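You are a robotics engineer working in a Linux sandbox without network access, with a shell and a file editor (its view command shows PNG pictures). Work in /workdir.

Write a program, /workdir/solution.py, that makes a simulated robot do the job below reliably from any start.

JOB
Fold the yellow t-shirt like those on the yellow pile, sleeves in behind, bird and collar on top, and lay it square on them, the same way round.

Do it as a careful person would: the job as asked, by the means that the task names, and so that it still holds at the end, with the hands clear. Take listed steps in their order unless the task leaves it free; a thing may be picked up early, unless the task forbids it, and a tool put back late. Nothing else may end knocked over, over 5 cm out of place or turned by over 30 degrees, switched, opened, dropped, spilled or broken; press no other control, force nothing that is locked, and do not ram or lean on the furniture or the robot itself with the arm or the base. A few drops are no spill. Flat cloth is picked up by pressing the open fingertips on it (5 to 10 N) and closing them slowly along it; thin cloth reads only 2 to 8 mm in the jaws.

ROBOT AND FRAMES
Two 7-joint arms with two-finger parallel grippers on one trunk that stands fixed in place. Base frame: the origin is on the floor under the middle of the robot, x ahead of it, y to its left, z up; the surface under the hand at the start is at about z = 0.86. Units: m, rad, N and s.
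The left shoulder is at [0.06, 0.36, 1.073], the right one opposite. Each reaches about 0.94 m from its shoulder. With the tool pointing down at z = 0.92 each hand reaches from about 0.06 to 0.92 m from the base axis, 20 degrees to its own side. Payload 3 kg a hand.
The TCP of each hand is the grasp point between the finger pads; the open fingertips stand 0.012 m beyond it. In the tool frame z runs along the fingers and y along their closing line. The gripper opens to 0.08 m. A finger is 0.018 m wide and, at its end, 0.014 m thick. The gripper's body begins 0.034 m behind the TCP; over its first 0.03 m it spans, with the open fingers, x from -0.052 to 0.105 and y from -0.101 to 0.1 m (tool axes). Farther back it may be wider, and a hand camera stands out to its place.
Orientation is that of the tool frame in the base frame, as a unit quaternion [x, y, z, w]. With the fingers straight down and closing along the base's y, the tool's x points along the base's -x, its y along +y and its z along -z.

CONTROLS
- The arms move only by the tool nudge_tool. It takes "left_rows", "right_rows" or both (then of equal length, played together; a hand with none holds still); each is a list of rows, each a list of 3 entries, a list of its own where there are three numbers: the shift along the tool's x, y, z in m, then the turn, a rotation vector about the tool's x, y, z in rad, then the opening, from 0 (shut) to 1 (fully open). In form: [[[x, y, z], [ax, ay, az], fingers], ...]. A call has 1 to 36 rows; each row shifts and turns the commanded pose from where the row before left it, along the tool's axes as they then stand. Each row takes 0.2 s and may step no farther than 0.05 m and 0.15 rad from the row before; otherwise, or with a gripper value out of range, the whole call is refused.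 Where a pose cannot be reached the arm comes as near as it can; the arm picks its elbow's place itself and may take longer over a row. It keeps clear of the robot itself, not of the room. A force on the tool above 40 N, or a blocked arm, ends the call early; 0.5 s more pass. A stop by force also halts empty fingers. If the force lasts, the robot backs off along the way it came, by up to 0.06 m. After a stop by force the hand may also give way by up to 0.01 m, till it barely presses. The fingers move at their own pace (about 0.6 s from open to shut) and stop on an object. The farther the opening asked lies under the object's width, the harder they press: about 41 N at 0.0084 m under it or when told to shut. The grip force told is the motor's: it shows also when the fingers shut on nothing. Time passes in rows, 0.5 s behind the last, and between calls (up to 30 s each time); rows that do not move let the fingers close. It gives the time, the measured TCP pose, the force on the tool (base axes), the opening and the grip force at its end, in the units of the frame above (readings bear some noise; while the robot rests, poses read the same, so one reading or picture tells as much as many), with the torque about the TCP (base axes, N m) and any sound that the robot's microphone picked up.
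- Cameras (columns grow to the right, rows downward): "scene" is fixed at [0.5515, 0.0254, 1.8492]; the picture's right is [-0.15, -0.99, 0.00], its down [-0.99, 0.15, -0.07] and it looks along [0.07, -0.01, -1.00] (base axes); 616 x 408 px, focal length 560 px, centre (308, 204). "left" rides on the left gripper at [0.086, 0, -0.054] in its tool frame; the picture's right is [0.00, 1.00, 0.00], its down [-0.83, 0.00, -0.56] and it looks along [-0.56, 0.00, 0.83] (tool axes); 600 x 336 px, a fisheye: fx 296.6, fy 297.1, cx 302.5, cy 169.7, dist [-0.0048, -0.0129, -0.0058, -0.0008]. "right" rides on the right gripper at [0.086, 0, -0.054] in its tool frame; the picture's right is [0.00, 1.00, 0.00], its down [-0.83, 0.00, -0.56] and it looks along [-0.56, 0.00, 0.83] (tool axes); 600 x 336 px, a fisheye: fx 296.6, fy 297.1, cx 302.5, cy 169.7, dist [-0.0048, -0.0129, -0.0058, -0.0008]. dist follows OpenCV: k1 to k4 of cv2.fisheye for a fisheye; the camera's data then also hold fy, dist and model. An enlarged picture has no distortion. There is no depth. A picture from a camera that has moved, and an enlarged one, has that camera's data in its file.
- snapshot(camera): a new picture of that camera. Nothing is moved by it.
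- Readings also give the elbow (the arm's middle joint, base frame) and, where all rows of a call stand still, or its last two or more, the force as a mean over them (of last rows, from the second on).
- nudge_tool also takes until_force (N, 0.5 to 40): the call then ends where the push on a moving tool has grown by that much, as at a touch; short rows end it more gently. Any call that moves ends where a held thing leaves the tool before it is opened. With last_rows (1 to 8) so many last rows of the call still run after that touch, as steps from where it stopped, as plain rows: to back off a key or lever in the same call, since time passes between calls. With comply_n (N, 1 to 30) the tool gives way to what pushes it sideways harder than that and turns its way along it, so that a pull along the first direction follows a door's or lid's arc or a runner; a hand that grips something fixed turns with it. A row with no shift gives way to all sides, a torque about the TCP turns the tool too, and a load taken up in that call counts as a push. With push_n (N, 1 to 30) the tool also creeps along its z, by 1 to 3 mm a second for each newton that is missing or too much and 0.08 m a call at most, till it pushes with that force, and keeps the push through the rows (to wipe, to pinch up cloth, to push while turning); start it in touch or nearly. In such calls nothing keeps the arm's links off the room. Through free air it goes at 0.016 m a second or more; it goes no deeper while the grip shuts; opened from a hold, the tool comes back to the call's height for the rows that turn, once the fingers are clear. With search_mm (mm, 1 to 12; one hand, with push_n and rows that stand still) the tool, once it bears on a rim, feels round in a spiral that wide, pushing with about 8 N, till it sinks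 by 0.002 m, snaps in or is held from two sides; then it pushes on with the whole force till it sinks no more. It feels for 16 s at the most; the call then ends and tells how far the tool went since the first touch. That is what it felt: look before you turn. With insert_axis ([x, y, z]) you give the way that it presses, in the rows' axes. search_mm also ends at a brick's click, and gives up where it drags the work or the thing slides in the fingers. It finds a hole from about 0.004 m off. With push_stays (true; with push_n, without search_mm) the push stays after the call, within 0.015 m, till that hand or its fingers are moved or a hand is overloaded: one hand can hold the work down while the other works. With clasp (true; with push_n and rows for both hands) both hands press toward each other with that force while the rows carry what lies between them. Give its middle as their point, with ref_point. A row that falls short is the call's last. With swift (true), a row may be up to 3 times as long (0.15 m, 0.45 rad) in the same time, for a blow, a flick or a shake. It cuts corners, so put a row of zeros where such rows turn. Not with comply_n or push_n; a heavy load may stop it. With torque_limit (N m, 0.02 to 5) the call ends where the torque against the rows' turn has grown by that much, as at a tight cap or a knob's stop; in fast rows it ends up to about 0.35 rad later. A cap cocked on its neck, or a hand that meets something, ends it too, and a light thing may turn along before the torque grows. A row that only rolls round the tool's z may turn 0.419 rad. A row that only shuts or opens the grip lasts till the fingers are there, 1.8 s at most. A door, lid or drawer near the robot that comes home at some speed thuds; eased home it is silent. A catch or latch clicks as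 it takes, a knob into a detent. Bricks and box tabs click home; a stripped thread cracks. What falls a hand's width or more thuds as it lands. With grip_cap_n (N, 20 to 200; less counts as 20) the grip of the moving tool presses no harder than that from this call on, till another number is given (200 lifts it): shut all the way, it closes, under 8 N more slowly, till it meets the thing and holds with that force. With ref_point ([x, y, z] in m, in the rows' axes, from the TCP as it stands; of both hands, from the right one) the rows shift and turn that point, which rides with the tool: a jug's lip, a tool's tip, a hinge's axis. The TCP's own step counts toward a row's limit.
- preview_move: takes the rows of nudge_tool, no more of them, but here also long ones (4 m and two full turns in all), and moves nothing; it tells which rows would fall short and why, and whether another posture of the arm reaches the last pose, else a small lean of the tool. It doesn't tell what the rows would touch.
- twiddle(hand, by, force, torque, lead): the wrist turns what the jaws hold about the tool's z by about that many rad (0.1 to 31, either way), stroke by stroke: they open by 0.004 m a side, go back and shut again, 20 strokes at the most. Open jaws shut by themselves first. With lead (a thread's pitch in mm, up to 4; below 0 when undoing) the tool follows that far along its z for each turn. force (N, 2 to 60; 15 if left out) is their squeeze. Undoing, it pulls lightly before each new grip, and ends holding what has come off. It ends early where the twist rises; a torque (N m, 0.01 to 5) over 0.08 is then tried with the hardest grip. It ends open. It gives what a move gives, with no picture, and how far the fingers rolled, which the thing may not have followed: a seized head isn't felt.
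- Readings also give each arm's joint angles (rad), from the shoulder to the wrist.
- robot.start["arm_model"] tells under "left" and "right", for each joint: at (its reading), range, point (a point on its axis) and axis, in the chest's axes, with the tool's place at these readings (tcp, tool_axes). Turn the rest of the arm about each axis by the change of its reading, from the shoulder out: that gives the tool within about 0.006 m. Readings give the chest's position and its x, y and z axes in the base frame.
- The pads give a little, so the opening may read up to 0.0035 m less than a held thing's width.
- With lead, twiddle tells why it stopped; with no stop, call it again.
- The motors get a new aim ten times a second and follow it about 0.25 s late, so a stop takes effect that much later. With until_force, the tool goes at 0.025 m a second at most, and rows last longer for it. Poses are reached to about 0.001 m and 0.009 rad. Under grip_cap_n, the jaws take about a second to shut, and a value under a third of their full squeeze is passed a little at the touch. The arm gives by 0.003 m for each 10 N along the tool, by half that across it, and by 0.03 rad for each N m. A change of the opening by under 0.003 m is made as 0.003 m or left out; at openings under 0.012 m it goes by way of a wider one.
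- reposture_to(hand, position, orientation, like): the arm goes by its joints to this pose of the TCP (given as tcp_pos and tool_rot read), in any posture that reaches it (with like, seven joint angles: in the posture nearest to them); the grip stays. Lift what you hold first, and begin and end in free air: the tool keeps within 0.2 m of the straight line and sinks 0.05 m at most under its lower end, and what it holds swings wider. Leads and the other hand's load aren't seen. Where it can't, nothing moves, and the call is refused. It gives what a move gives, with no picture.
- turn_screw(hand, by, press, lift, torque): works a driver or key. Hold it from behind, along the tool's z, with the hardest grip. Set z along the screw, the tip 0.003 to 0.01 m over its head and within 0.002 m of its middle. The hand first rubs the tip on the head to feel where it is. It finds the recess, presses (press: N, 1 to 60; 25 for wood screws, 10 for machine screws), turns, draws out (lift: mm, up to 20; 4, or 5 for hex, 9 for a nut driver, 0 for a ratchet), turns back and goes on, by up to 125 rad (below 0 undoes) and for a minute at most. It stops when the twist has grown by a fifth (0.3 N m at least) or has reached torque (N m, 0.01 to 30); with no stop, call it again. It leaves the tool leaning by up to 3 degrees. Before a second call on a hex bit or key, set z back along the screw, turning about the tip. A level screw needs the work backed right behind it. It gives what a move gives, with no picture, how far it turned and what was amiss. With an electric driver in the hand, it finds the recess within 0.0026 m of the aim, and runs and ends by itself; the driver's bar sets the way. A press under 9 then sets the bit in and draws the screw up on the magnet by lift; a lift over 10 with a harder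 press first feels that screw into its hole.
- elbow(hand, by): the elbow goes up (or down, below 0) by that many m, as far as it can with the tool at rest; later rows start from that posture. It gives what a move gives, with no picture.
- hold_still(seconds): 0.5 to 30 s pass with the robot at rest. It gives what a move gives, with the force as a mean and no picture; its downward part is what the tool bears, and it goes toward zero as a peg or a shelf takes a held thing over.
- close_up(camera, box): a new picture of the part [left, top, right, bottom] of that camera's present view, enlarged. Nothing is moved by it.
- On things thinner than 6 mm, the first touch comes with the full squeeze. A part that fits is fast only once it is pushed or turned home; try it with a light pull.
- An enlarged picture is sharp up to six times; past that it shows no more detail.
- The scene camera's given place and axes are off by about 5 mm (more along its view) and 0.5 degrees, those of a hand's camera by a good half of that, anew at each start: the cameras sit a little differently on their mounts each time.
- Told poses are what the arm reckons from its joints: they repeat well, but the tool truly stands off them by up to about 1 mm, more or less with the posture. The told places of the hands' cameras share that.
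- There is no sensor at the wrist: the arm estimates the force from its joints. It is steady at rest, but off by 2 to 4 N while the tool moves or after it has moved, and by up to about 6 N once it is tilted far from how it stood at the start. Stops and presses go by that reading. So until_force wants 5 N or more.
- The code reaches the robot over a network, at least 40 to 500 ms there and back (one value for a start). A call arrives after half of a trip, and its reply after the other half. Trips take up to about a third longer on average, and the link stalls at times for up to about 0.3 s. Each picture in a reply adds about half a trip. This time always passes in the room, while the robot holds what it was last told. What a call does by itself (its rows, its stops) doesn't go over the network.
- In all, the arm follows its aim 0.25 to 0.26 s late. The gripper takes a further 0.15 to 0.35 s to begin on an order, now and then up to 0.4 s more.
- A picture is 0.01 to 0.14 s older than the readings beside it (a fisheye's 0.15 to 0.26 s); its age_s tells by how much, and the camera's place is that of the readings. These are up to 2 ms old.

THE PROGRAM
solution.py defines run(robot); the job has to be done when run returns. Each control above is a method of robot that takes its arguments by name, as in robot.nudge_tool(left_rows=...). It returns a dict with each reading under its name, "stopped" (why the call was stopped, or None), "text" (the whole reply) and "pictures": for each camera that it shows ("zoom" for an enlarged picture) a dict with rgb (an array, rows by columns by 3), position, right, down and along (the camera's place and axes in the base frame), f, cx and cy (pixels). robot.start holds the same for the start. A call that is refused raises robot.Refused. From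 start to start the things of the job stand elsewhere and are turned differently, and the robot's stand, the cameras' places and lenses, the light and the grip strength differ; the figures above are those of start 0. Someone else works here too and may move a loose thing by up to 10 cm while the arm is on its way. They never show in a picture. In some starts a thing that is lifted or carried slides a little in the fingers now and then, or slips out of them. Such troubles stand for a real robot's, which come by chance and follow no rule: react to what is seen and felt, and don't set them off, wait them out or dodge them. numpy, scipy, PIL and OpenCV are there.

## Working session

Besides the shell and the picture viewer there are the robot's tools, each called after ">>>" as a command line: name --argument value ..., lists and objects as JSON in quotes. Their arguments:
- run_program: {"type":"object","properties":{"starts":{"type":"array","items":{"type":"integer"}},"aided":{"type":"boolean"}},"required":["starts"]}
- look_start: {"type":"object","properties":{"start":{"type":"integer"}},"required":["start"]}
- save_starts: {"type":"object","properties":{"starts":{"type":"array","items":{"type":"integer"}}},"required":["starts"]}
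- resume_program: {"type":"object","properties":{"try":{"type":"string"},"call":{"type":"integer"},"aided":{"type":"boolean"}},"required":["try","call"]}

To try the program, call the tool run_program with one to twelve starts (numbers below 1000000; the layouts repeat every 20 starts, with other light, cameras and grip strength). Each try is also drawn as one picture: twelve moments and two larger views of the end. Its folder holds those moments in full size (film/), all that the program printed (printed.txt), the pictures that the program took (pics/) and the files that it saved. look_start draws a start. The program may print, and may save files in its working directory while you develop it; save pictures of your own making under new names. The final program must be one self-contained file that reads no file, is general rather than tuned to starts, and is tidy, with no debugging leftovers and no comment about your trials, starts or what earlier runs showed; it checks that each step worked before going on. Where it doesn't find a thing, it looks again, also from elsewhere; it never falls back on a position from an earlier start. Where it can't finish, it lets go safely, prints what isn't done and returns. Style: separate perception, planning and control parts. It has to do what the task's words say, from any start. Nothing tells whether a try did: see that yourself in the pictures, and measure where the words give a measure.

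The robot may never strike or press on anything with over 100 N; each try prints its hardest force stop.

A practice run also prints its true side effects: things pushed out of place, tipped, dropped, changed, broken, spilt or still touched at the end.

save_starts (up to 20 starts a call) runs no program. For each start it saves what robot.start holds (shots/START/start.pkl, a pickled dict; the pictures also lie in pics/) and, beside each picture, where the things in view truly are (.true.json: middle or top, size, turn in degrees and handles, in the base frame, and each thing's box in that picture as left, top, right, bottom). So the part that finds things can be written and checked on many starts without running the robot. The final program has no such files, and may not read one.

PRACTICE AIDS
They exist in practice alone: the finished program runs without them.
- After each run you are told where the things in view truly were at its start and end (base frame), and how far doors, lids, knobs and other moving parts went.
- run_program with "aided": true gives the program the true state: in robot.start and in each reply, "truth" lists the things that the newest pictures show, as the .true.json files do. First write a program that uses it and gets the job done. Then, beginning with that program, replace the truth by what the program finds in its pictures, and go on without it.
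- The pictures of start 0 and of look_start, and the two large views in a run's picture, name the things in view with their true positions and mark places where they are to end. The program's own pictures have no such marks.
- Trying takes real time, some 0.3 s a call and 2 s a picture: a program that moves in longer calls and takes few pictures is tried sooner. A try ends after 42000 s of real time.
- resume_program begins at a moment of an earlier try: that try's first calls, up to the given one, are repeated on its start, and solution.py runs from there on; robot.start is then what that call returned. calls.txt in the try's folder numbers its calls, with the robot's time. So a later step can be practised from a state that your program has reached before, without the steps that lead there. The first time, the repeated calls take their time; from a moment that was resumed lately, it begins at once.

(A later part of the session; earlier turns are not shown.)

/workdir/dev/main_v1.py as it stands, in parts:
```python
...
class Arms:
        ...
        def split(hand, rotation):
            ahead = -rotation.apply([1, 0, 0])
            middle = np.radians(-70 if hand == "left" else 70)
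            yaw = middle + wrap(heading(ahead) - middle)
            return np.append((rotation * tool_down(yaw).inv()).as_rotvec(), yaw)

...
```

```bash
cd /workdir && cat dev/wrap.py; cat dev/variants.py; cat dev/build.sh; cat dev/ends.py; cat dev/summ.py
```

```text
# ======== development wrapper
import time as _time, traceback as _tb, re as _re
_log = None
_count = {}
DRY = False
PEEK = True
def note(*things):
    with np.printoptions(precision=4, suppress=True, legacy='1.25'):
        print('##', _re.sub(r'(\d\.\d{4})\d+', r'\1', ' '.join(str(t) for t in things)), file=_log, flush=True)
class _Proxy:
    def __init__(s, r): s._r = r; s.start = r.start; s.Refused = r.Refused; s.t0 = _time.time(); s.n = 0
    def __getattr__(s, name):
        f = getattr(s._r, name)
        def g(**kw):
            try: l = f(**kw)
            except s.Refused as e:
                note('REFUSED', name, kw.get('hand'), kw.get('position'), e); raise
            s.n += 1
            extra = {k: (len(v) if k.endswith('rows') else v) for k, v in kw.items() if k not in ('position', 'orientation', 'like') and (k != 'right_rows' or 'left_rows' not in kw)}
            line = '%d %s %s real=%.0f' % (s.n, name, extra, _time.time() - s.t0)
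            move = name not in ('snapshot', 'close_up')
            if 'left_tcp_pos' in l and move:
                line += ' t=%.1f ' % l['t'] + ' '.join('%s %s Fz%.1f w%.4f' % (h[0], np.round(l[h + '_tcp_pos'], 4).tolist(), l[h + '_wrist_force'][2], l[h + '_gripper_width']) for h in HANDS)
            print(line, file=_log)
            for ln in l['text'].split('\n'):
                if not ln.startswith(('t:', 'left_', 'right_', 'chest', 'left joints allow', 'right joints allow', 'pictures')) and move: print('    NOTE', ln[:300], file=_log)
            if 'left_joint angles' in l and move: print('    Q', l['left_joint angles'], l['right_joint angles'], file=_log)
            if l.get('truth') and not move:
                for t in l['truth']:
                    if t['name'] == 'yellow t-shirt': print('    TRUTH', {k: t[k] for k in ('corners', 'own_corners', 'neck', 'top_z', 'centre')}, file=_log)
            _log.flush()
            return l
        return g
def _save(p, name):
    _count[name] = _count.get(name, 0) + 1
    cv2.imwrite('p%d_%s.jpg' % (_count[name], name), np.ascontiguousarray(p['rgb'][..., ::-1]), [1, 92])
def _after(owner, name, hook):
    space = owner if isinstance(owner, dict) else None
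    old = space[name] if space else getattr(owner, name)
    def new(*a, **k):
        r = old(*a, **k); hook(r, *a); return r
    if space: space[name] = new
    else: setattr(owner, name, new)
def _shot(self, hand, name): _save(self.robot.snapshot(camera=hand)['pictures'][hand], name)
def _sides(self):
    a, c = self.arms, self.pile.frame.origin
    try:
        for hand, sg, dy in (('left', 1, 0.17), ('right', -1, -0.19)):
            pose = (np.array([c[0], c[1] + dy, 1.05]), tilted(tool_down(-sg * np.pi / 2), sg * np.pi / 2, 0.45))
            a.travel(hand, pose); a.shift({hand: np.array([0, 0, -0.08])}); _shot(self, hand, 'side_' + hand); a.shift({hand: [0, 0.04 * sg, 0.1]})
        self.stand_back()
    except Trouble as e: note('sides', e)
PAT = None
def _pat(f):
    a, pile = f.arms, f.pile
    R = tool_down(pile.frame.angle); a.opening = 0.03
    P = lambda s, z: (np.append(pile.frame.world([s, 0]), pile.top + z + TIP), R)
    a.travel('left', P(PAT[0], 0.15))
    for s in PAT:
        a.straight({'left': P(s, 0.05)}, 0.03); a.straight({'left': P(s, 0.028)}, 0.02)
        a.nudge(left_rows=[[[0, 0, 0], [0, 0, 0], a.opening / JAW]] * 10, push_n=12)
        a.straight({'left': P(s, 0.05)}, 0.02)
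    a.straight({'left': P(s, 0.15)}, 0.03)
def _hooks():
    G = globals()
    _after(G, 'calibrate', lambda r, s, h: note('calib', len(s), *r))
    _after(Folder, 'measure_pile', lambda r, f, *a: note('pile', f.pile.frame, f.pile.length, f.pile.width, f.pile.top, f.pile.bird_centre, f.pile.bird_area))
    _after(Folder, 'survey', lambda r, f: note('pattern', f.pattern.outline[:, 0].max(), f.pattern.sleeve_reach, f.pattern.bird_centre, f.pattern.bird_area))
    _after(Folder, 'look', lambda r, f: note('look', r.frame, [[round(1000 * r.edge(sd, s)) for s in (0.02, 0.1, 0.18, 0.25, 0.31)] for sd in (1, -1)]))
    _after(TopView, 'mismatch', lambda r, *a: note('mismatch', r))
    _after(Pile, 'placed_by', lambda r, p, v: note('placed_by', r and (p.frame.local(r.frame.origin), wrap(r.frame.angle - p.frame.angle), p.shift_to(r))))
    _after(Folder, 'pinch', lambda r, f, *a: note('pinched', '%.1f/%.1f' % tuple(1000 * f.arms.width(h) for h in HANDS)))
    _after(G, 'waist_pinch', lambda r, sh, *a: note('strip', Slab.measure(sh.outline, sh.frame.angle), r))
    _after(G, 'faults', lambda r, pk, pile: note('end', r, Slab.measure(pk.outline, pile.frame.angle), pile.frame.local(pk.outline).min(0), pile.frame.local(pk.outline).max(0), pk.bird and pile.frame.local(pk.bird.centre)))
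    if PEEK and not DRY:
        old = Folder.inspect
        def inspect(self):
            try: old(self)
            finally:
                _sides(self)
                if PAT:
                    _pat(self)
                    try: old(self)
                    finally: _sides(self)
        Folder.inspect = inspect
def _dry(robot):
    """Plays the whole job 3 cm above the cloth."""
    f = Folder(robot); f.survey(); shirt = f.look(); f.table += 0.03; f.pile.top += 0.02
    Arms.press = lambda s, f: None; Arms.width = lambda s, h: 0.005
    wj = Arms.work_jaws; Arms.work_jaws = lambda s, o, **k: wj(s, o[-1:])
    mm = TopView.mismatch; TopView.mismatch = lambda s, o: 0.0
    Pile.placed_by = lambda s, v: None
    def step(name, fn):
        try: fn(); note('dry ok', name)
        except Trouble as e:
            print(name, e); note('dry FAIL', name, e); f.let_go()
        f.stand_back()
    shirt = replace(shirt, frame=Frame(shirt.frame.origin + DRY, shirt.frame.angle))
    side = leading_side(shirt)
    end = turning_fold(shirt, f.pile, f.table, SIDE_OPENING).drape[-1]
    step('op1', lambda: f.fold_side(shirt, [1, -1], SIDE_OPENING))
    fr = Frame(end.at(-0.012).centre + [0, DRY[1] / 2], end.angle + (0 if side == 1 else np.pi)).moved(-END_INSET - end.span / 2, -side * half_width(f.pile))
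    o = f.pattern.outline.copy(); o[:, 1] = o[:, 1].clip(-0.07, 0.07)
    shirt = Shirt(f.pattern, fr, fr.world(o))
    step('op2', lambda: f.fold_side(shirt, [-side], SIDE_OPENING))
    step('op1b', lambda: f.fold_side(shirt, [side], SIDE_OPENING))
    step('op3', lambda: f.stack(shirt, WAIST_OPENING))
_real_run = run
def run(robot):
    global _log
    _log = open('log.txt', 'w')
    globals().update(_VARIANTS.get('all', {}))
    def pick(r, f):
        n = min(_PILES, key=lambda n: distance(_PILES[n][:2], f.pile.frame.origin) + 0.15 * abs(_PILES[n][2] - f.pile.frame.angle))
        globals().update(_VARIANTS.get(n, {})); note('variant', n, _VARIANTS.get(n), '[')
    _after(Folder, 'survey', pick)
    _hooks()
    try: (_dry if DRY else _real_run)(_Proxy(robot))
    except Exception:
        _tb.print_exc(file=_log); print(_tb.format_exc()[-300:])
    _log.close()
_N=dict(CREASE_PATS=()); _M=dict(PAT=[-0.05,-0.015,0.02])
_VARIANTS = {0:_N, 1:_N, 7:{**_N,**_M}, 13:{**_N,**_M}, 5:_M, 14:_M}
cd /workdir && cat dev/main.py dev/starts.py dev/variants.py dev/wrap.py > solution.py && python -c "import solution"
import sys,glob,re,ast; sys.path.insert(0,'dev')
import numpy as np, cv2, json
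import main as M
from strips import load, local_view
ims=[]
only=[int(a) for a in sys.argv[2:]]
for d in sorted(glob.glob(f'runs/{sys.argv[1]}_start*'),key=lambda d:int(d.split('start')[1])):
    L=open(d+'/log.txt').read()
    if '## end' not in L or (only and int(d.split('start')[1]) not in only): continue
    n=int(d.split('start')[1])%20
    T=json.load(open(glob.glob(f'shots/{n}/pics/*left.true.json')[0]))['things']+json.load(open(glob.glob(f'shots/{n}/pics/*scene.true.json')[0]))['things']
    pl=max([x for x in T if x['name'].startswith('folded')],key=lambda x:x['centre'][2])
    fr=M.Frame(np.array(pl['centre'][:2]),np.radians(pl['yaw']+90))
    cal=np.array(re.search(r'## calib \d \[(.*?)\]',L)[1].split(),float)
    for k,m in enumerate(re.finditer('## end',L)):
        f=sorted(glob.glob(d+'/pics/*_left.png'))[L[:m.start()].count("snapshot {'camera': 'left'}")][:-4]
        im=local_view(M.corrected(load(f),cal),0.925,fr,0.12,0.12,0.0009)[...,::-1].copy()
        c=im.shape[0]/2
        for a,b,col in ((0.089,0.0815,(255,255,255)),(0.114,0.1065,(0,0,255))): cv2.rectangle(im,(int(c-b/0.0009),int(c-a/0.0009)),(int(c+b/0.0009),int(c+a/0.0009)),col,1)
        cv2.putText(im,d.split('_')[1]+' pat'*k,(2,12),0,0.45,(255,255,0),1)
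        sides=[cv2.resize(cv2.imread(d+f'/p{k+1}_side_{h}.jpg')[::-1,::-1][30:180,140:465],(im.shape[1],123),interpolation=cv2.INTER_AREA) for h in ('left','right')]
        ims.append(np.vstack([im]+sides))
cols=min(6,len(ims))
while len(ims)%cols: ims.append(np.zeros_like(ims[0]))
cv2.imwrite('/tmp/m.png',np.vstack([np.hstack(ims[i:i+cols]) for i in range(0,len(ims),cols)]))
import sys,re,glob,ast,numpy as np
run=sys.argv[1]
for d in sorted(glob.glob(f'runs/{run}_start*'),key=lambda d:int(d.split('start')[1])):
    L=open(d+'/log.txt').read().split('\n')
    out=[d.split('_')[1]]; last=None
    for l in L:
        if 'TRUTH' in l: last=ast.literal_eval(l.strip()[6:])
        if l.startswith('## variant'): out.append(l[11:l.rfind('[')])
        if l.startswith('## pile'): out.append('top '+l.split(') ')[1].split()[2])
        if l.startswith('## mismatch'): out.append('m%.2f'%float(l.split()[2]))
        if l.startswith('## pinched'): out.append('P'+l.split()[2])
        if l.startswith('## placed_by'): out.append('pb'+(l.split()[-1][:-1] if 'None' not in l else '-'))
        if l.startswith('## look'): out.append('\n   '+l[l.find('[['):].replace(',',''))
        if l.startswith('## REF'): out.append('REFUSED')
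        if 'NOTE' in l and 'left the tool' in l: out.append('SLIP')
        if l.startswith('## strip'): out.append('strip '+' '.join(re.findall(r'(?:length|width)=([\d.]+)',l))+' z%.3f'%(last or {}).get('top_z',0))
        if l.startswith('## end'):
            if not last: last=dict(corners=np.zeros((4,3)),top_z=0)
            c=np.array(last['corners'])[:,:2]
            out.append('\n   '+re.sub(r'Slab.*?length=','',l[3:])+' sides '+str(np.round(np.linalg.norm(c-np.roll(c,1,0),axis=1),3))+' top%.3f'%last['top_z'])
    print(*out)
```

```bash
cd /workdir && ls runs/013_start72 runs/013_start72/film runs/013_start72/pics | head -120; python dev/summ.py 013; python dev/ends.py 013
```

```text
runs/013_start72:
calls.txt
film
film.png
log.txt
p1_side_left.jpg
p1_side_right.jpg
pics
printed.txt
solution.py

runs/013_start72/film:
00_0s.png
01_19s.png
02_37s.png
03_49s.png
04_72s.png
05_91s.png
06_113s.png
07_135s.png
08_165s.png
09_192s.png
10_225s.png
11_251s.png

runs/013_start72/pics:
000_left.json
000_left.png
000_right.json
000_right.png
000_scene.json
000_scene.png
003_left.json
003_left.png
005_left.json
005_left.png
008_left.json
008_left.png
010_left.json
010_left.png
013_left.json
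013_left.png
015_left.json
015_left.png
018_left.json
018_left.png
020_left.json
020_left.png
023_right.json
023_right.png
025_right.json
025_right.png
028_right.json
028_right.png
030_right.json
030_right.png
033_right.json
033_right.png
035_right.json
035_right.png
038_right.json
038_right.png
042_left.json
042_left.png
045_right.json
045_right.png
050_left.json
050_left.png
051_right.json
051_right.png
082_left.json
082_left.png
084_right.json
084_right.png
089_left.json
089_left.png
090_right.json
090_right.png
119_left.json
119_left.png
121_right.json
121_right.png
126_left.json
126_left.png
127_right.json
127_right.png
136_left.json
136_left.png
137_right.json
137_right.png
162_left.json
162_left.png
166_left.json
166_left.png
170_right.json
170_right.png
start60 top 0.9067 0 {'CREASE_PATS': ()}  pb0.0016 
   [[134 134 134 212 140] [134 134 134 212 139]] m0.00 m0.00 P3.4/3.6 pb0.0016 
   [[77 74 72 69 69] [132 134 135 213 139]] m0.00 m0.00 P3.2/2.8 pb0.0033 
   [[72 70 69 68 68] [88 85 81 78 74]] strip 0.3459 0.1501 z0.887 m0.00 m0.00 P6.2/7.0 pb0.0030 pb0.0032 
   end [] 0.1747, width=0.1546) [-0.0951 -0.0776] [0.0844 0.0853] [-0.037   0.0042] sides [0.148 0.149 0.159 0.157] top0.941
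start61 top 0.9036 1 {'CREASE_PATS': ()}  pb0.0017 
   [[132 132 132 212 137] [132 133 133 213 135]] m0.00 m0.00 P3.2/3.0 pb0.0020 
   [[132 132 134 212 133] [80 77 75 73 71]] m0.00 m0.00 P3.5/3.0 pb0.0016 
   [[78 80 78 77 77] [81 78 76 73 70]] strip 0.3411 0.1535 z0.886 m0.00 m0.00 P6.2/5.4 pb0.0029 pb- 
   end [] 0.1787, width=0.1625) [-0.0908 -0.0837] [0.0929 0.0913] [-0.0232  0.0003] sides [0.15  0.151 0.161 0.176] top0.938
start62 top 0.9023 2 None  pb0.0014 
   [[133 134 134 212 137] [135 134 134 213 139]] m0.00 m0.00 P3.2/3.4 pb0.0011 
   [[82 75 74 73 73] [131 133 135 212 141]] m0.00 m0.00 P3.2/3.2 pb0.0013 
   [[77 74 72 70 68] [81 80 76 76 72]] strip 0.3427 0.1489 z0.882 m0.00 m0.00 P7.0/6.5 pb0.0040 pb- 
   end [] 0.1775, width=0.1664) [-0.0922 -0.0925] [0.0891 0.0864] [-0.0339  0.002 ] sides [0.154 0.142 0.155 0.171] top0.937
start64 top 0.9063 4 None  pb0.0012 
   [[133 133 133 212 136] [134 133 134 211 138]] m0.00 m0.00 P3.4/3.6 pb0.0014 
   [[78 71 72 73 72] [131 133 135 213 137]] m0.00 m0.00 P3.1/4.1 pb0.0018 
   [[80 78 74 71 68] [78 74 73 76 77]] strip 0.3413 0.1484 z0.884 m0.00 m0.00 P5.0/6.2 pb0.0066 pb0.0028 
   end [] 0.1745, width=0.1541) [-0.0941 -0.0797] [0.0842 0.0819] [-0.0319 -0.0034] sides [0.147 0.159 0.157 0.142] top0.939
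start65 top 0.9038 5 {'PAT': [-0.05, -0.015, 0.02]}  pb0.0002 
   [[133 134 134 212 138] [134 134 133 213 140]] m0.00 m0.00 P3.3/3.7 pb0.0004 
   [[74 70 69 68 71] [132 134 136 212 140]] m0.00 m0.00 P3.2/2.9 pb0.0003 
   [[69 66 64 62 62] [85 83 77 78 80]] strip 0.3425 0.1430 z0.884 m0.00 m0.00 P8.5/6.0 pb0.0054 pb0.0006 
   end [] 0.1745, width=0.1494) [-0.0928 -0.0751] [0.0854 0.0842] [-0.0373  0.0021] sides [0.153 0.138 0.157 0.149] top0.939 
   end [] 0.1740, width=0.1508) [-0.0937 -0.0766] [0.0846 0.0848] [-0.0381  0.0022] sides [0.153 0.138 0.16  0.15 ] top0.935
start66 top 0.9073 6 None  pb0.0004 
   [[133 133 134 213 141] [134 134 134 213 142]] m0.00 m0.00 P3.6/3.4 pb0.0029 
   [[133 134 135 211 137] [79 74 75 74 75]] m0.00 m0.00 P3.6/3.4 pb0.0013 
   [[81 77 75 74 76] [80 78 75 72 68]] strip 0.3400 0.1495 z0.883 m0.00 m0.00 P8.2/6.8 pb0.0072 pb0.0032 
   end [] 0.1732, width=0.1524) [-0.0933 -0.0787] [0.0852 0.0833] [-0.0338  0.0003] sides [0.145 0.147 0.162 0.152] top0.941
start67 top 0.9048 REFUSED 7 {'CREASE_PATS': (), 'PAT': [-0.05, -0.015, 0.02]}  pb0.0006 
   [[134 134 134 212 137] [134 134 134 212 139]] m0.00 m0.00 P3.2/3.5 pb0.0004 
   [[74 70 68 67 68] [132 133 135 212 140]] m0.00 m0.00 P3.2/2.8 pb0.0005 
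   [[64 63 64 64 65] [88 86 80 76 73]] strip 0.3469 0.1432 z0.883 m0.00 m0.00 P6.6/4.9 pb0.0048 pb0.0026 
   end [] 0.1755, width=0.1551) [-0.0933 -0.0849] [0.0873 0.0883] [-0.0346  0.0066] sides [0.161 0.13  0.153 0.164] top0.939 
   end [] 0.1751, width=0.1562) [-0.0934 -0.0853] [0.088  0.0884] [-0.0345  0.0073] sides [0.162 0.129 0.156 0.165] top0.939
start70 top 0.9058 10 None  pb0.0022 
   [[133 134 134 212 135] [134 133 133 211 136]] m0.00 m0.00 P3.3/3.6 pb0.0019 
   [[81 74 72 72 71] [131 131 134 212 138]] m0.00 m0.00 P3.2/3.2 pb0.0033 
   [[78 75 72 69 65] [84 82 79 79 80]] strip 0.3399 0.1513 z0.881 m0.00 m0.00 P7.2/6.5 pb0.0102 pb0.0039 
   end [] 0.1746, width=0.1594) [-0.0924 -0.0895] [0.0866 0.0846] [-0.033   0.0011] sides [0.154 0.146 0.151 0.161] top0.938
start72 top 0.9049 12 None  pb0.0011 
   [[134 134 134 212 144] [133 134 134 213 144]] m0.00 m0.00 P3.0/3.7 pb0.0011 
   [[134 134 134 211 135] [78 70 71 68 68]] m0.00 m0.00 P3.7/3.0 pb0.0008 
   [[80 73 71 71 74] [78 71 70 65 61]] strip 0.3413 0.1398 z0.883 m0.06 m0.00 SLIP P7.1/5.3 pb0.0040 pb- 
   end [] 0.1736, width=0.1645) [-0.0892 -0.0904] [0.0921 0.0962] [-0.0276  0.0135] sides [0.149 0.13  0.145 0.189] top0.939
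start73 top 0.9055 13 {'CREASE_PATS': (), 'PAT': [-0.05, -0.015, 0.02]}  pb0.0010 
   [[134 134 134 212 144] [134 134 133 213 144]] m0.00 m0.00 P3.4/3.1 pb0.0003 
   [[133 134 135 213 140] [80 76 74 70 67]] m0.00 m0.00 P3.4/3.1 pb0.0003 
   [[88 86 80 77 75] [74 71 70 67 65]] strip 0.3460 0.1501 z0.884 m0.00 m0.00 P6.5/6.0 pb0.0051 pb0.0046 
   end [] 0.1802, width=0.1613) [-0.0984 -0.0939] [0.0822 0.0847] [-0.0343  0.0025] sides [0.146 0.149 0.135 0.164] top0.939 
   end [] 0.1808, width=0.1626) [-0.0996 -0.0938] [0.0821 0.0855] [-0.035   0.0037] sides [0.148 0.149 0.135 0.165] top0.940
start74 top 0.9061 14 {'PAT': [-0.05, -0.015, 0.02]}  pb0.0005 
   [[132 133 133 212 138] [133 133 133 213 139]] m0.00 m0.00 P3.0/3.2 pb0.0005 
   [[132 133 134 212 132] [73 70 70 67 67]] m0.00 m0.00 P3.5/3.2 pb0.0004 
   [[87 81 76 76 78] [68 68 68 63 62]] strip 0.3396 0.1435 z0.884 m0.00 m0.00 P6.2/6.2 pb0.0055 pb0.0034 
   end [] 0.1786, width=0.1489) [-0.0919 -0.0775] [0.0937 0.0835] [-0.0217  0.0024] sides [0.142 0.152 0.163 0.15 ] top0.939 
   end [] 0.1782, width=0.1498) [-0.0927 -0.0782] [0.0927 0.0835] [-0.0228  0.0015] sides [0.142 0.152 0.165 0.152] top0.938
start77 top 0.9041 17 None  pb0.0007 
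   [[133 133 133 213 140] [133 133 134 214 140]] m0.00 m0.00 P3.4/3.0 pb0.0032 
   [[134 133 133 212 130] [73 69 70 69 69]] m0.00 m0.00 P3.4/3.2 pb0.0010 
   [[87 81 78 78 79] [73 70 68 64 61]] strip 0.3410 0.1454 z0.883 m0.00 m0.00 P6.2/5.3 pb0.0046 pb- 
   end [] 0.1754, width=0.1539) [-0.0919 -0.0887] [0.0918 0.0783] [-0.0225 -0.0022] sides [0.154 0.139 0.149 0.167] top0.940
```

View /tmp/m.png

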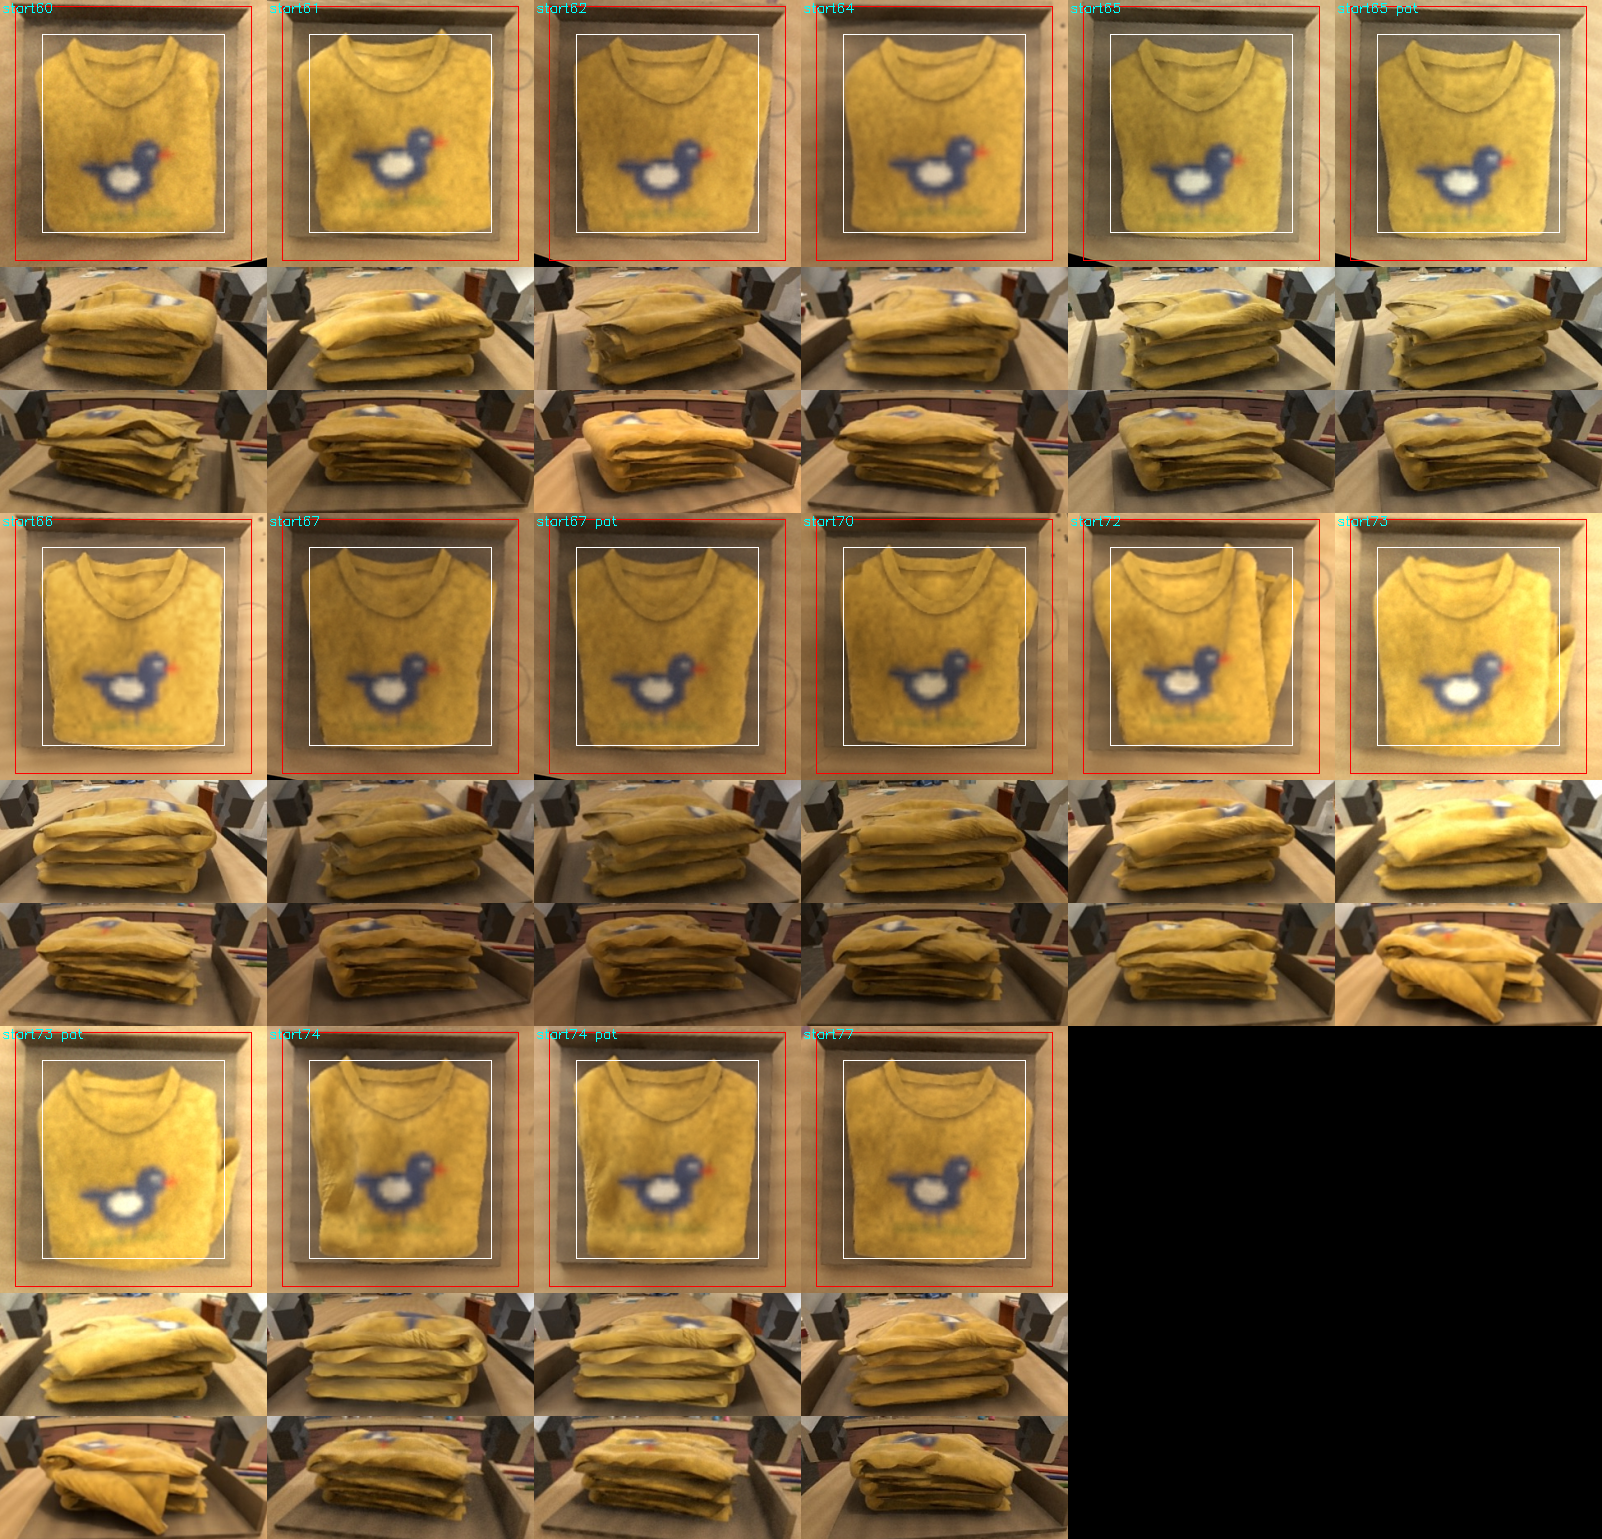

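```bash
cd /workdir && ls dev; cat dev/hang.py; ls runs/013_start73/pics | tail -30 | grep png; python - <<'E'
import cv2,numpy as np,glob,re
rows=[]
for d in ('013_start72','013_start73','013_start66'):
    L=open(f'runs/{d}/log.txt').read().split('\n')
    fs=sorted(glob.glob(f'runs/{d}/pics/*.png'))
    fs=[f for f in fs if 'scene' not in f]
    # find hang pics: after last 'pinched'
    idx=max(i for i,l in enumerate(L) if l.startswith('## pinched'))
    n=[int(l.split()[0]) for l in L[idx:] if 'snapshot' in l][:2]
    print(d,n)
    sel=[f for f in fs if int(f.split('/')[-1][:3]) in range(n[0]-3,n[1]+4)]
    print(sel)
    rows.append(np.hstack([cv2.resize(cv2.imread(f),None,fx=1.4,fy=1.4) for f in sel[:2]]))
cv2.imwrite('/tmp/m.png',np.vstack(rows))
E
```

```text
build.sh
col.py
crop.py
e1.py
e2.py
e3.py
ends.py
fake.py
hang.py
lib0.py
lib1.py
main.py
main_v1.py
mont.py
starts.py
strips.py
summ.py
t1.py
t2.py
t3.py
t4.py
t5.py
variants.py
wrap.py
wrap_v1.py
import sys,glob,re; sys.path.insert(0,'dev')
import numpy as np, cv2
ims=[]
for a in sys.argv[1:]:
    d='runs/'+a; L=open(d+'/log.txt').read(); i=L.rfind('## pinched')
    row=[]
    for h in ('left','right'):
        f=sorted(glob.glob(d+f'/pics/*_{h}.png'))[L[:i].count("snapshot {'camera': '%s'}"%h)+1]
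        im=cv2.imread(f)[::-1,::-1][30:290,130:470].copy(); cv2.putText(im,a+' '+h,(2,12),0,0.45,(255,255,0),1); row.append(im)
    ims.append(np.hstack(row))
if len(ims)%2: ims.append(0*ims[0])
cv2.imwrite('/tmp/m.png',np.vstack([np.hstack(ims[i:i+2]) for i in range(0,len(ims),2)]))
073_right.png
078_left.png
079_right.png
098_left.png
100_right.png
105_left.png
106_right.png
114_left.png
115_right.png
139_left.png
142_left.png
147_right.png
172_left.png
176_left.png
180_right.png
013_start72 [111, 112]
[]Traceback (most recent call last):
  File "<stdin>", line 13, in <module>
    return _nx.concatenate(arrs, 1, dtype=dtype, casting=casting)
           ~~~~~~~~~~~~~~~^^^^^^^^^^^^^^^^^^^^^^^^^^^^^^^^^^^^^^^
ValueError: need at least one array to concatenate
```

View /tmp/m.png

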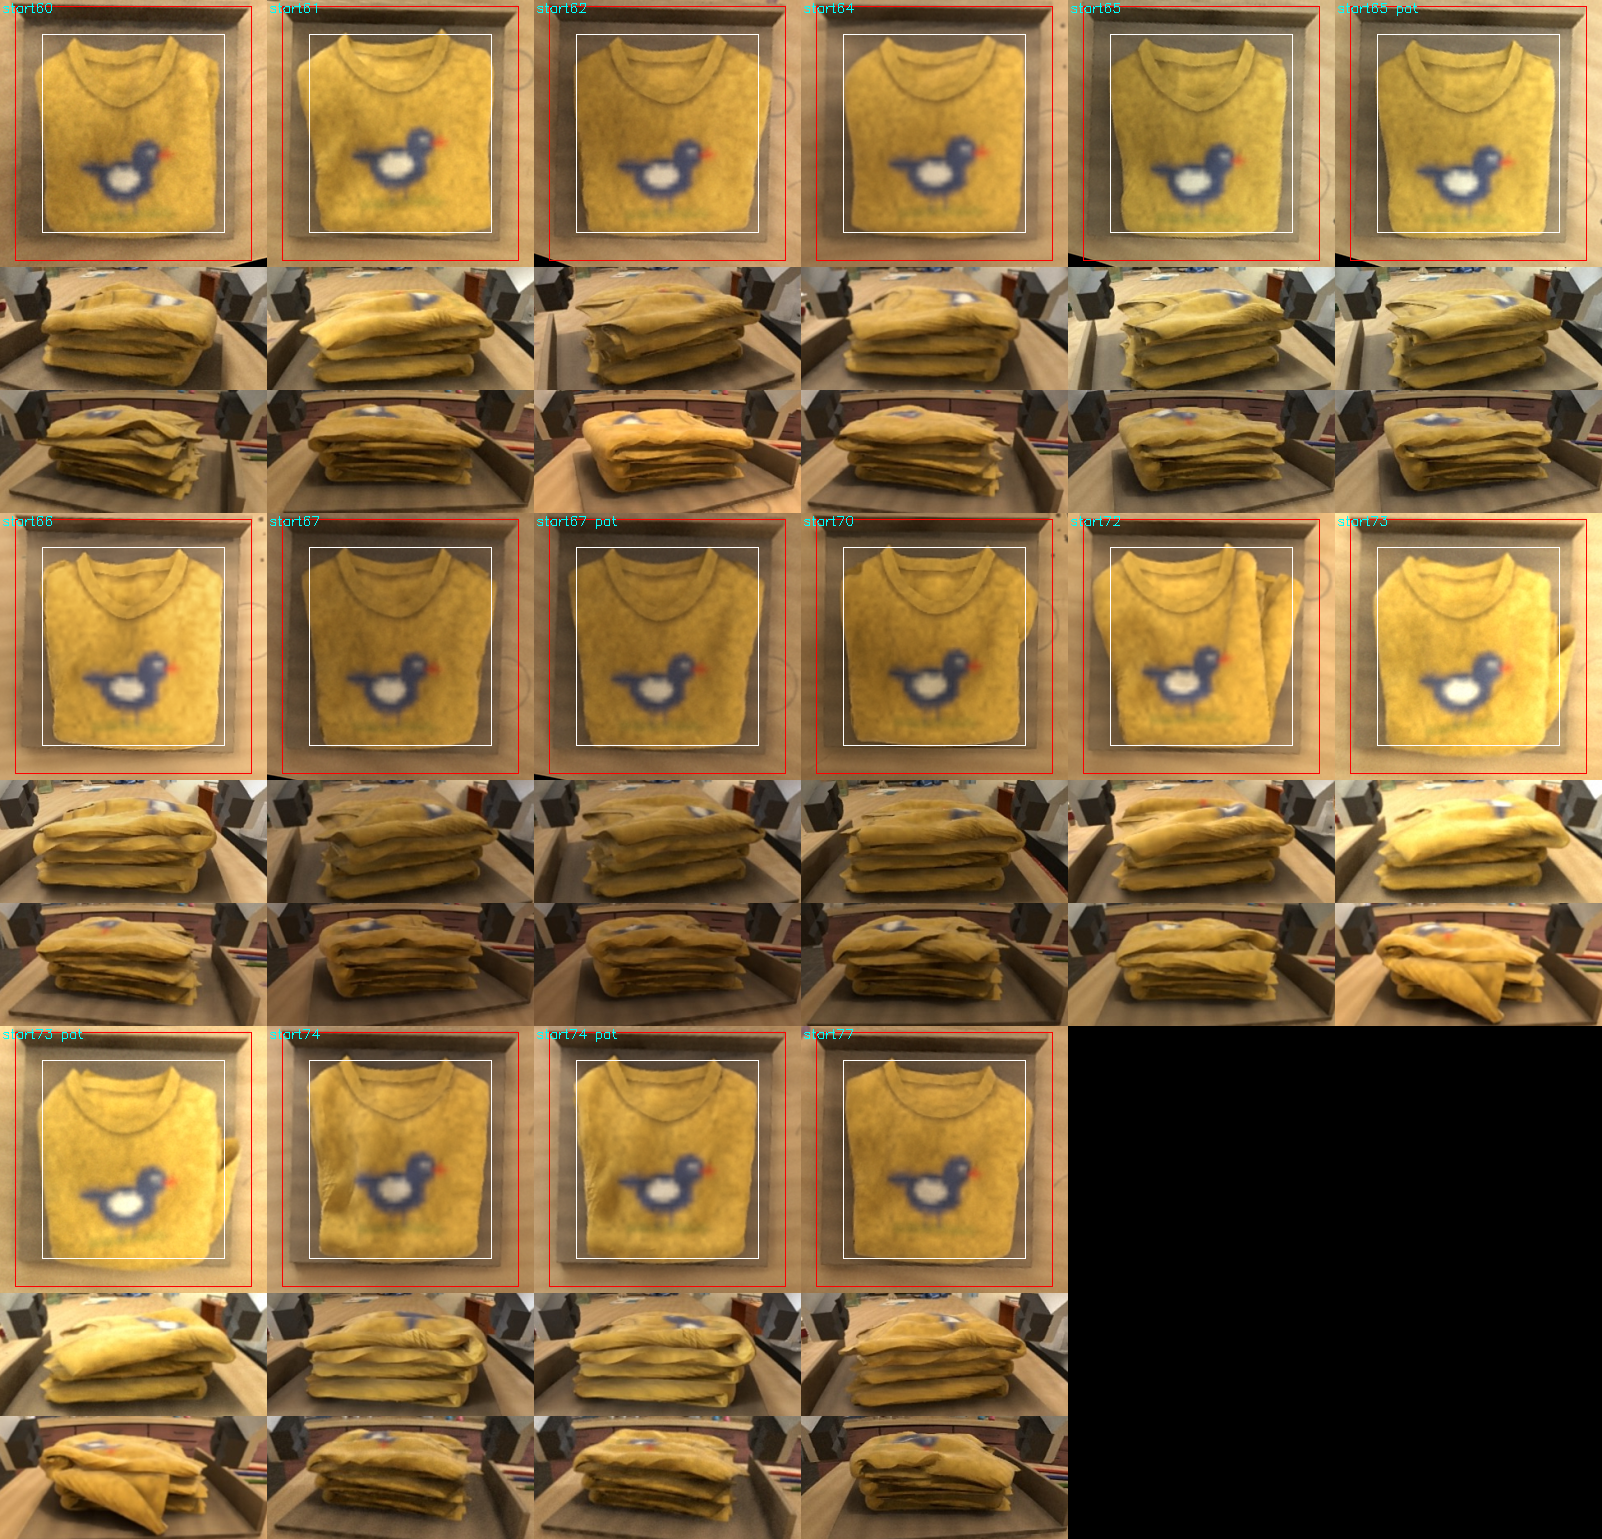

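```bash
cd /workdir && python - <<'E'
import cv2,numpy as np,glob,re
rows=[]
for a in ('013_start72','013_start73','013_start66'):
    d='runs/'+a; L=open(d+'/log.txt').read(); i=L.rfind('## pinched')
    row=[]
    for h in ('left','right'):
        f=sorted(glob.glob(d+f'/pics/*_{h}.png'))[L[:i].count("snapshot {'camera': '%s'}"%h)+1]
        print(f)
        im=cv2.resize(cv2.imread(f)[::-1,::-1][30:300,130:470],None,fx=2,fy=2,interpolation=cv2.INTER_CUBIC); cv2.putText(im,a+' '+h,(2,12),0,0.45,(255,255,0),1); row.append(im)
    rows.append(np.hstack(row))
cv2.imwrite('/tmp/m.png',np.vstack(rows))
E
grep -n "" runs/013_start73/calls.txt | sed -n 95,135p | cut -c1-150; grep TRUTH runs/013_start73/log.txt | tail -9
```

```text
runs/013_start72/pics/136_left.png
runs/013_start72/pics/137_right.png
runs/013_start73/pics/114_left.png
runs/013_start73/pics/115_right.png
runs/013_start66/pics/139_left.png
runs/013_start66/pics/140_right.png
95:95 166.8 s nudge_tool
96:96 168.3 s nudge_tool
97:97 169.4 s nudge_tool
98:98 170.4 s nudge_tool
99:99 172.1 s nudge_tool
100:100 174.5 s nudge_tool
101:101 175.6 s nudge_tool
102:102 177.0 s nudge_tool
103:103 179.3 s nudge_tool
104:104 180.5 s nudge_tool
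105:105 181.8 s nudge_tool
106:106 184.2 s nudge_tool
107:107 185.3 s nudge_tool
108:108 187.3 s nudge_tool
109:109 190.1 s reposture_to
110:110 193.5 s reposture_to
111:111 194.8 s nudge_tool
112:112 196.7 s reposture_to
113:113 196.8 s snapshot
114:114 200.5 s reposture_to
115:115 201.7 s nudge_tool
116:116 201.7 s snapshot
117:117 203.1 s nudge_tool
118:118 205.7 s reposture_to
119:119 207.0 s nudge_tool
120:120 207.1 s snapshot
121:121 208.5 s nudge_tool
122:122 212.2 s reposture_to
123:123 214.8 s reposture_to
124:124 215.5 s nudge_tool
125:125 216.9 s reposture_to
126:126 218.2 s nudge_tool
127:127 219.2 s nudge_tool
128:128 221.7 s nudge_tool
129:129 222.7 s nudge_tool
130:130 223.6 s nudge_tool
131:131 224.6 s nudge_tool
132:132 227.1 s nudge_tool
133:133 228.1 s nudge_tool
134:134 229.0 s nudge_tool
135:135 229.9 s nudge_tool
    TRUTH {'corners': [[0.452, -0.227, 0.865], [0.585, -0.313, 0.872], [0.753, -0.03, 0.868], [0.638, 0.044, 0.873]], 'own_corners': [[0.483, -0.253, 0.862], [0.547, -0.292, 0.862], [0.616, -0.033, 0.861], [0.681, -0.07, 0.865]], 'neck': [0.697, 0.015, 0.862], 'top_z': 0.884, 'centre': [0.615, -0.12, 0.868]}
    TRUTH {'corners': [[0.696, 0.348, 0.941], [0.695, 0.223, 0.949], [0.77, 0.222, 0.966], [0.774, 0.357, 0.954]], 'own_corners': [[0.704, 0.315, 0.938], [0.721, 0.24, 0.937], [0.716, 0.299, 0.991], [0.744, 0.271, 0.995]], 'neck': [0.75, 0.297, 0.94], 'top_z': 1.11, 'centre': [0.732, 0.289, 1.027]}
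    TRUTH {'corners': [[0.702, 0.344, 0.94], [0.699, 0.223, 0.949], [0.78, 0.227, 0.955], [0.779, 0.357, 0.955]], 'own_corners': [[0.711, 0.313, 0.937], [0.725, 0.238, 0.937], [0.72, 0.298, 0.99], [0.748, 0.27, 0.996]], 'neck': [0.759, 0.296, 0.941], 'top_z': 1.11, 'centre': [0.735, 0.288, 1.028]}
    TRUTH {'corners': [[0.51, 0.344, 0.916], [0.541, 0.198, 0.913], [0.675, 0.21, 0.912], [0.653, 0.373, 0.904]], 'own_corners': [[0.671, 0.314, 0.919], [0.641, 0.172, 0.875], [0.619, 0.288, 0.913], [0.628, 0.26, 0.926]], 'neck': [0.68, 0.296, 0.911], 'top_z': 0.939, 'centre': [0.588, 0.278, 0.918]}
    TRUTH {'corners': [[0.51, 0.344, 0.916], [0.541, 0.198, 0.913], [0.675, 0.21, 0.912], [0.653, 0.373, 0.904]], 'own_corners': [[0.671, 0.314, 0.919], [0.641, 0.172, 0.875], [0.619, 0.288, 0.913], [0.628, 0.26, 0.926]], 'neck': [0.68, 0.296, 0.911], 'top_z': 0.939, 'centre': [0.588, 0.278, 0.918]}
    TRUTH {'corners': [[0.51, 0.344, 0.916], [0.541, 0.198, 0.913], [0.675, 0.21, 0.912], [0.653, 0.373, 0.904]], 'own_corners': [[0.671, 0.314, 0.919], [0.641, 0.172, 0.875], [0.619, 0.288, 0.913], [0.628, 0.26, 0.926]], 'neck': [0.68, 0.296, 0.911], 'top_z': 0.939, 'centre': [0.588, 0.278, 0.918]}
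    TRUTH {'corners': [[0.509, 0.344, 0.913], [0.541, 0.198, 0.912], [0.676, 0.209, 0.913], [0.654, 0.373, 0.903]], 'own_corners': [[0.67, 0.316, 0.918], [0.641, 0.172, 0.875], [0.62, 0.29, 0.914], [0.628, 0.26, 0.924]], 'neck': [0.681, 0.296, 0.913], 'top_z': 0.94, 'centre': [0.588, 0.278, 0.917]}
    TRUTH {'corners': [[0.509, 0.344, 0.913], [0.541, 0.198, 0.912], [0.676, 0.209, 0.913], [0.654, 0.373, 0.903]], 'own_corners': [[0.67, 0.316, 0.918], [0.641, 0.172, 0.875], [0.62, 0.29, 0.914], [0.628, 0.26, 0.924]], 'neck': [0.681, 0.296, 0.913], 'top_z': 0.94, 'centre': [0.588, 0.278, 0.917]}
    TRUTH {'corners': [[0.509, 0.344, 0.913], [0.541, 0.198, 0.912], [0.676, 0.209, 0.913], [0.654, 0.373, 0.903]], 'own_corners': [[0.67, 0.316, 0.918], [0.641, 0.172, 0.875], [0.62, 0.29, 0.914], [0.628, 0.26, 0.924]], 'neck': [0.681, 0.296, 0.913], 'top_z': 0.94, 'centre': [0.588, 0.278, 0.917]}
```

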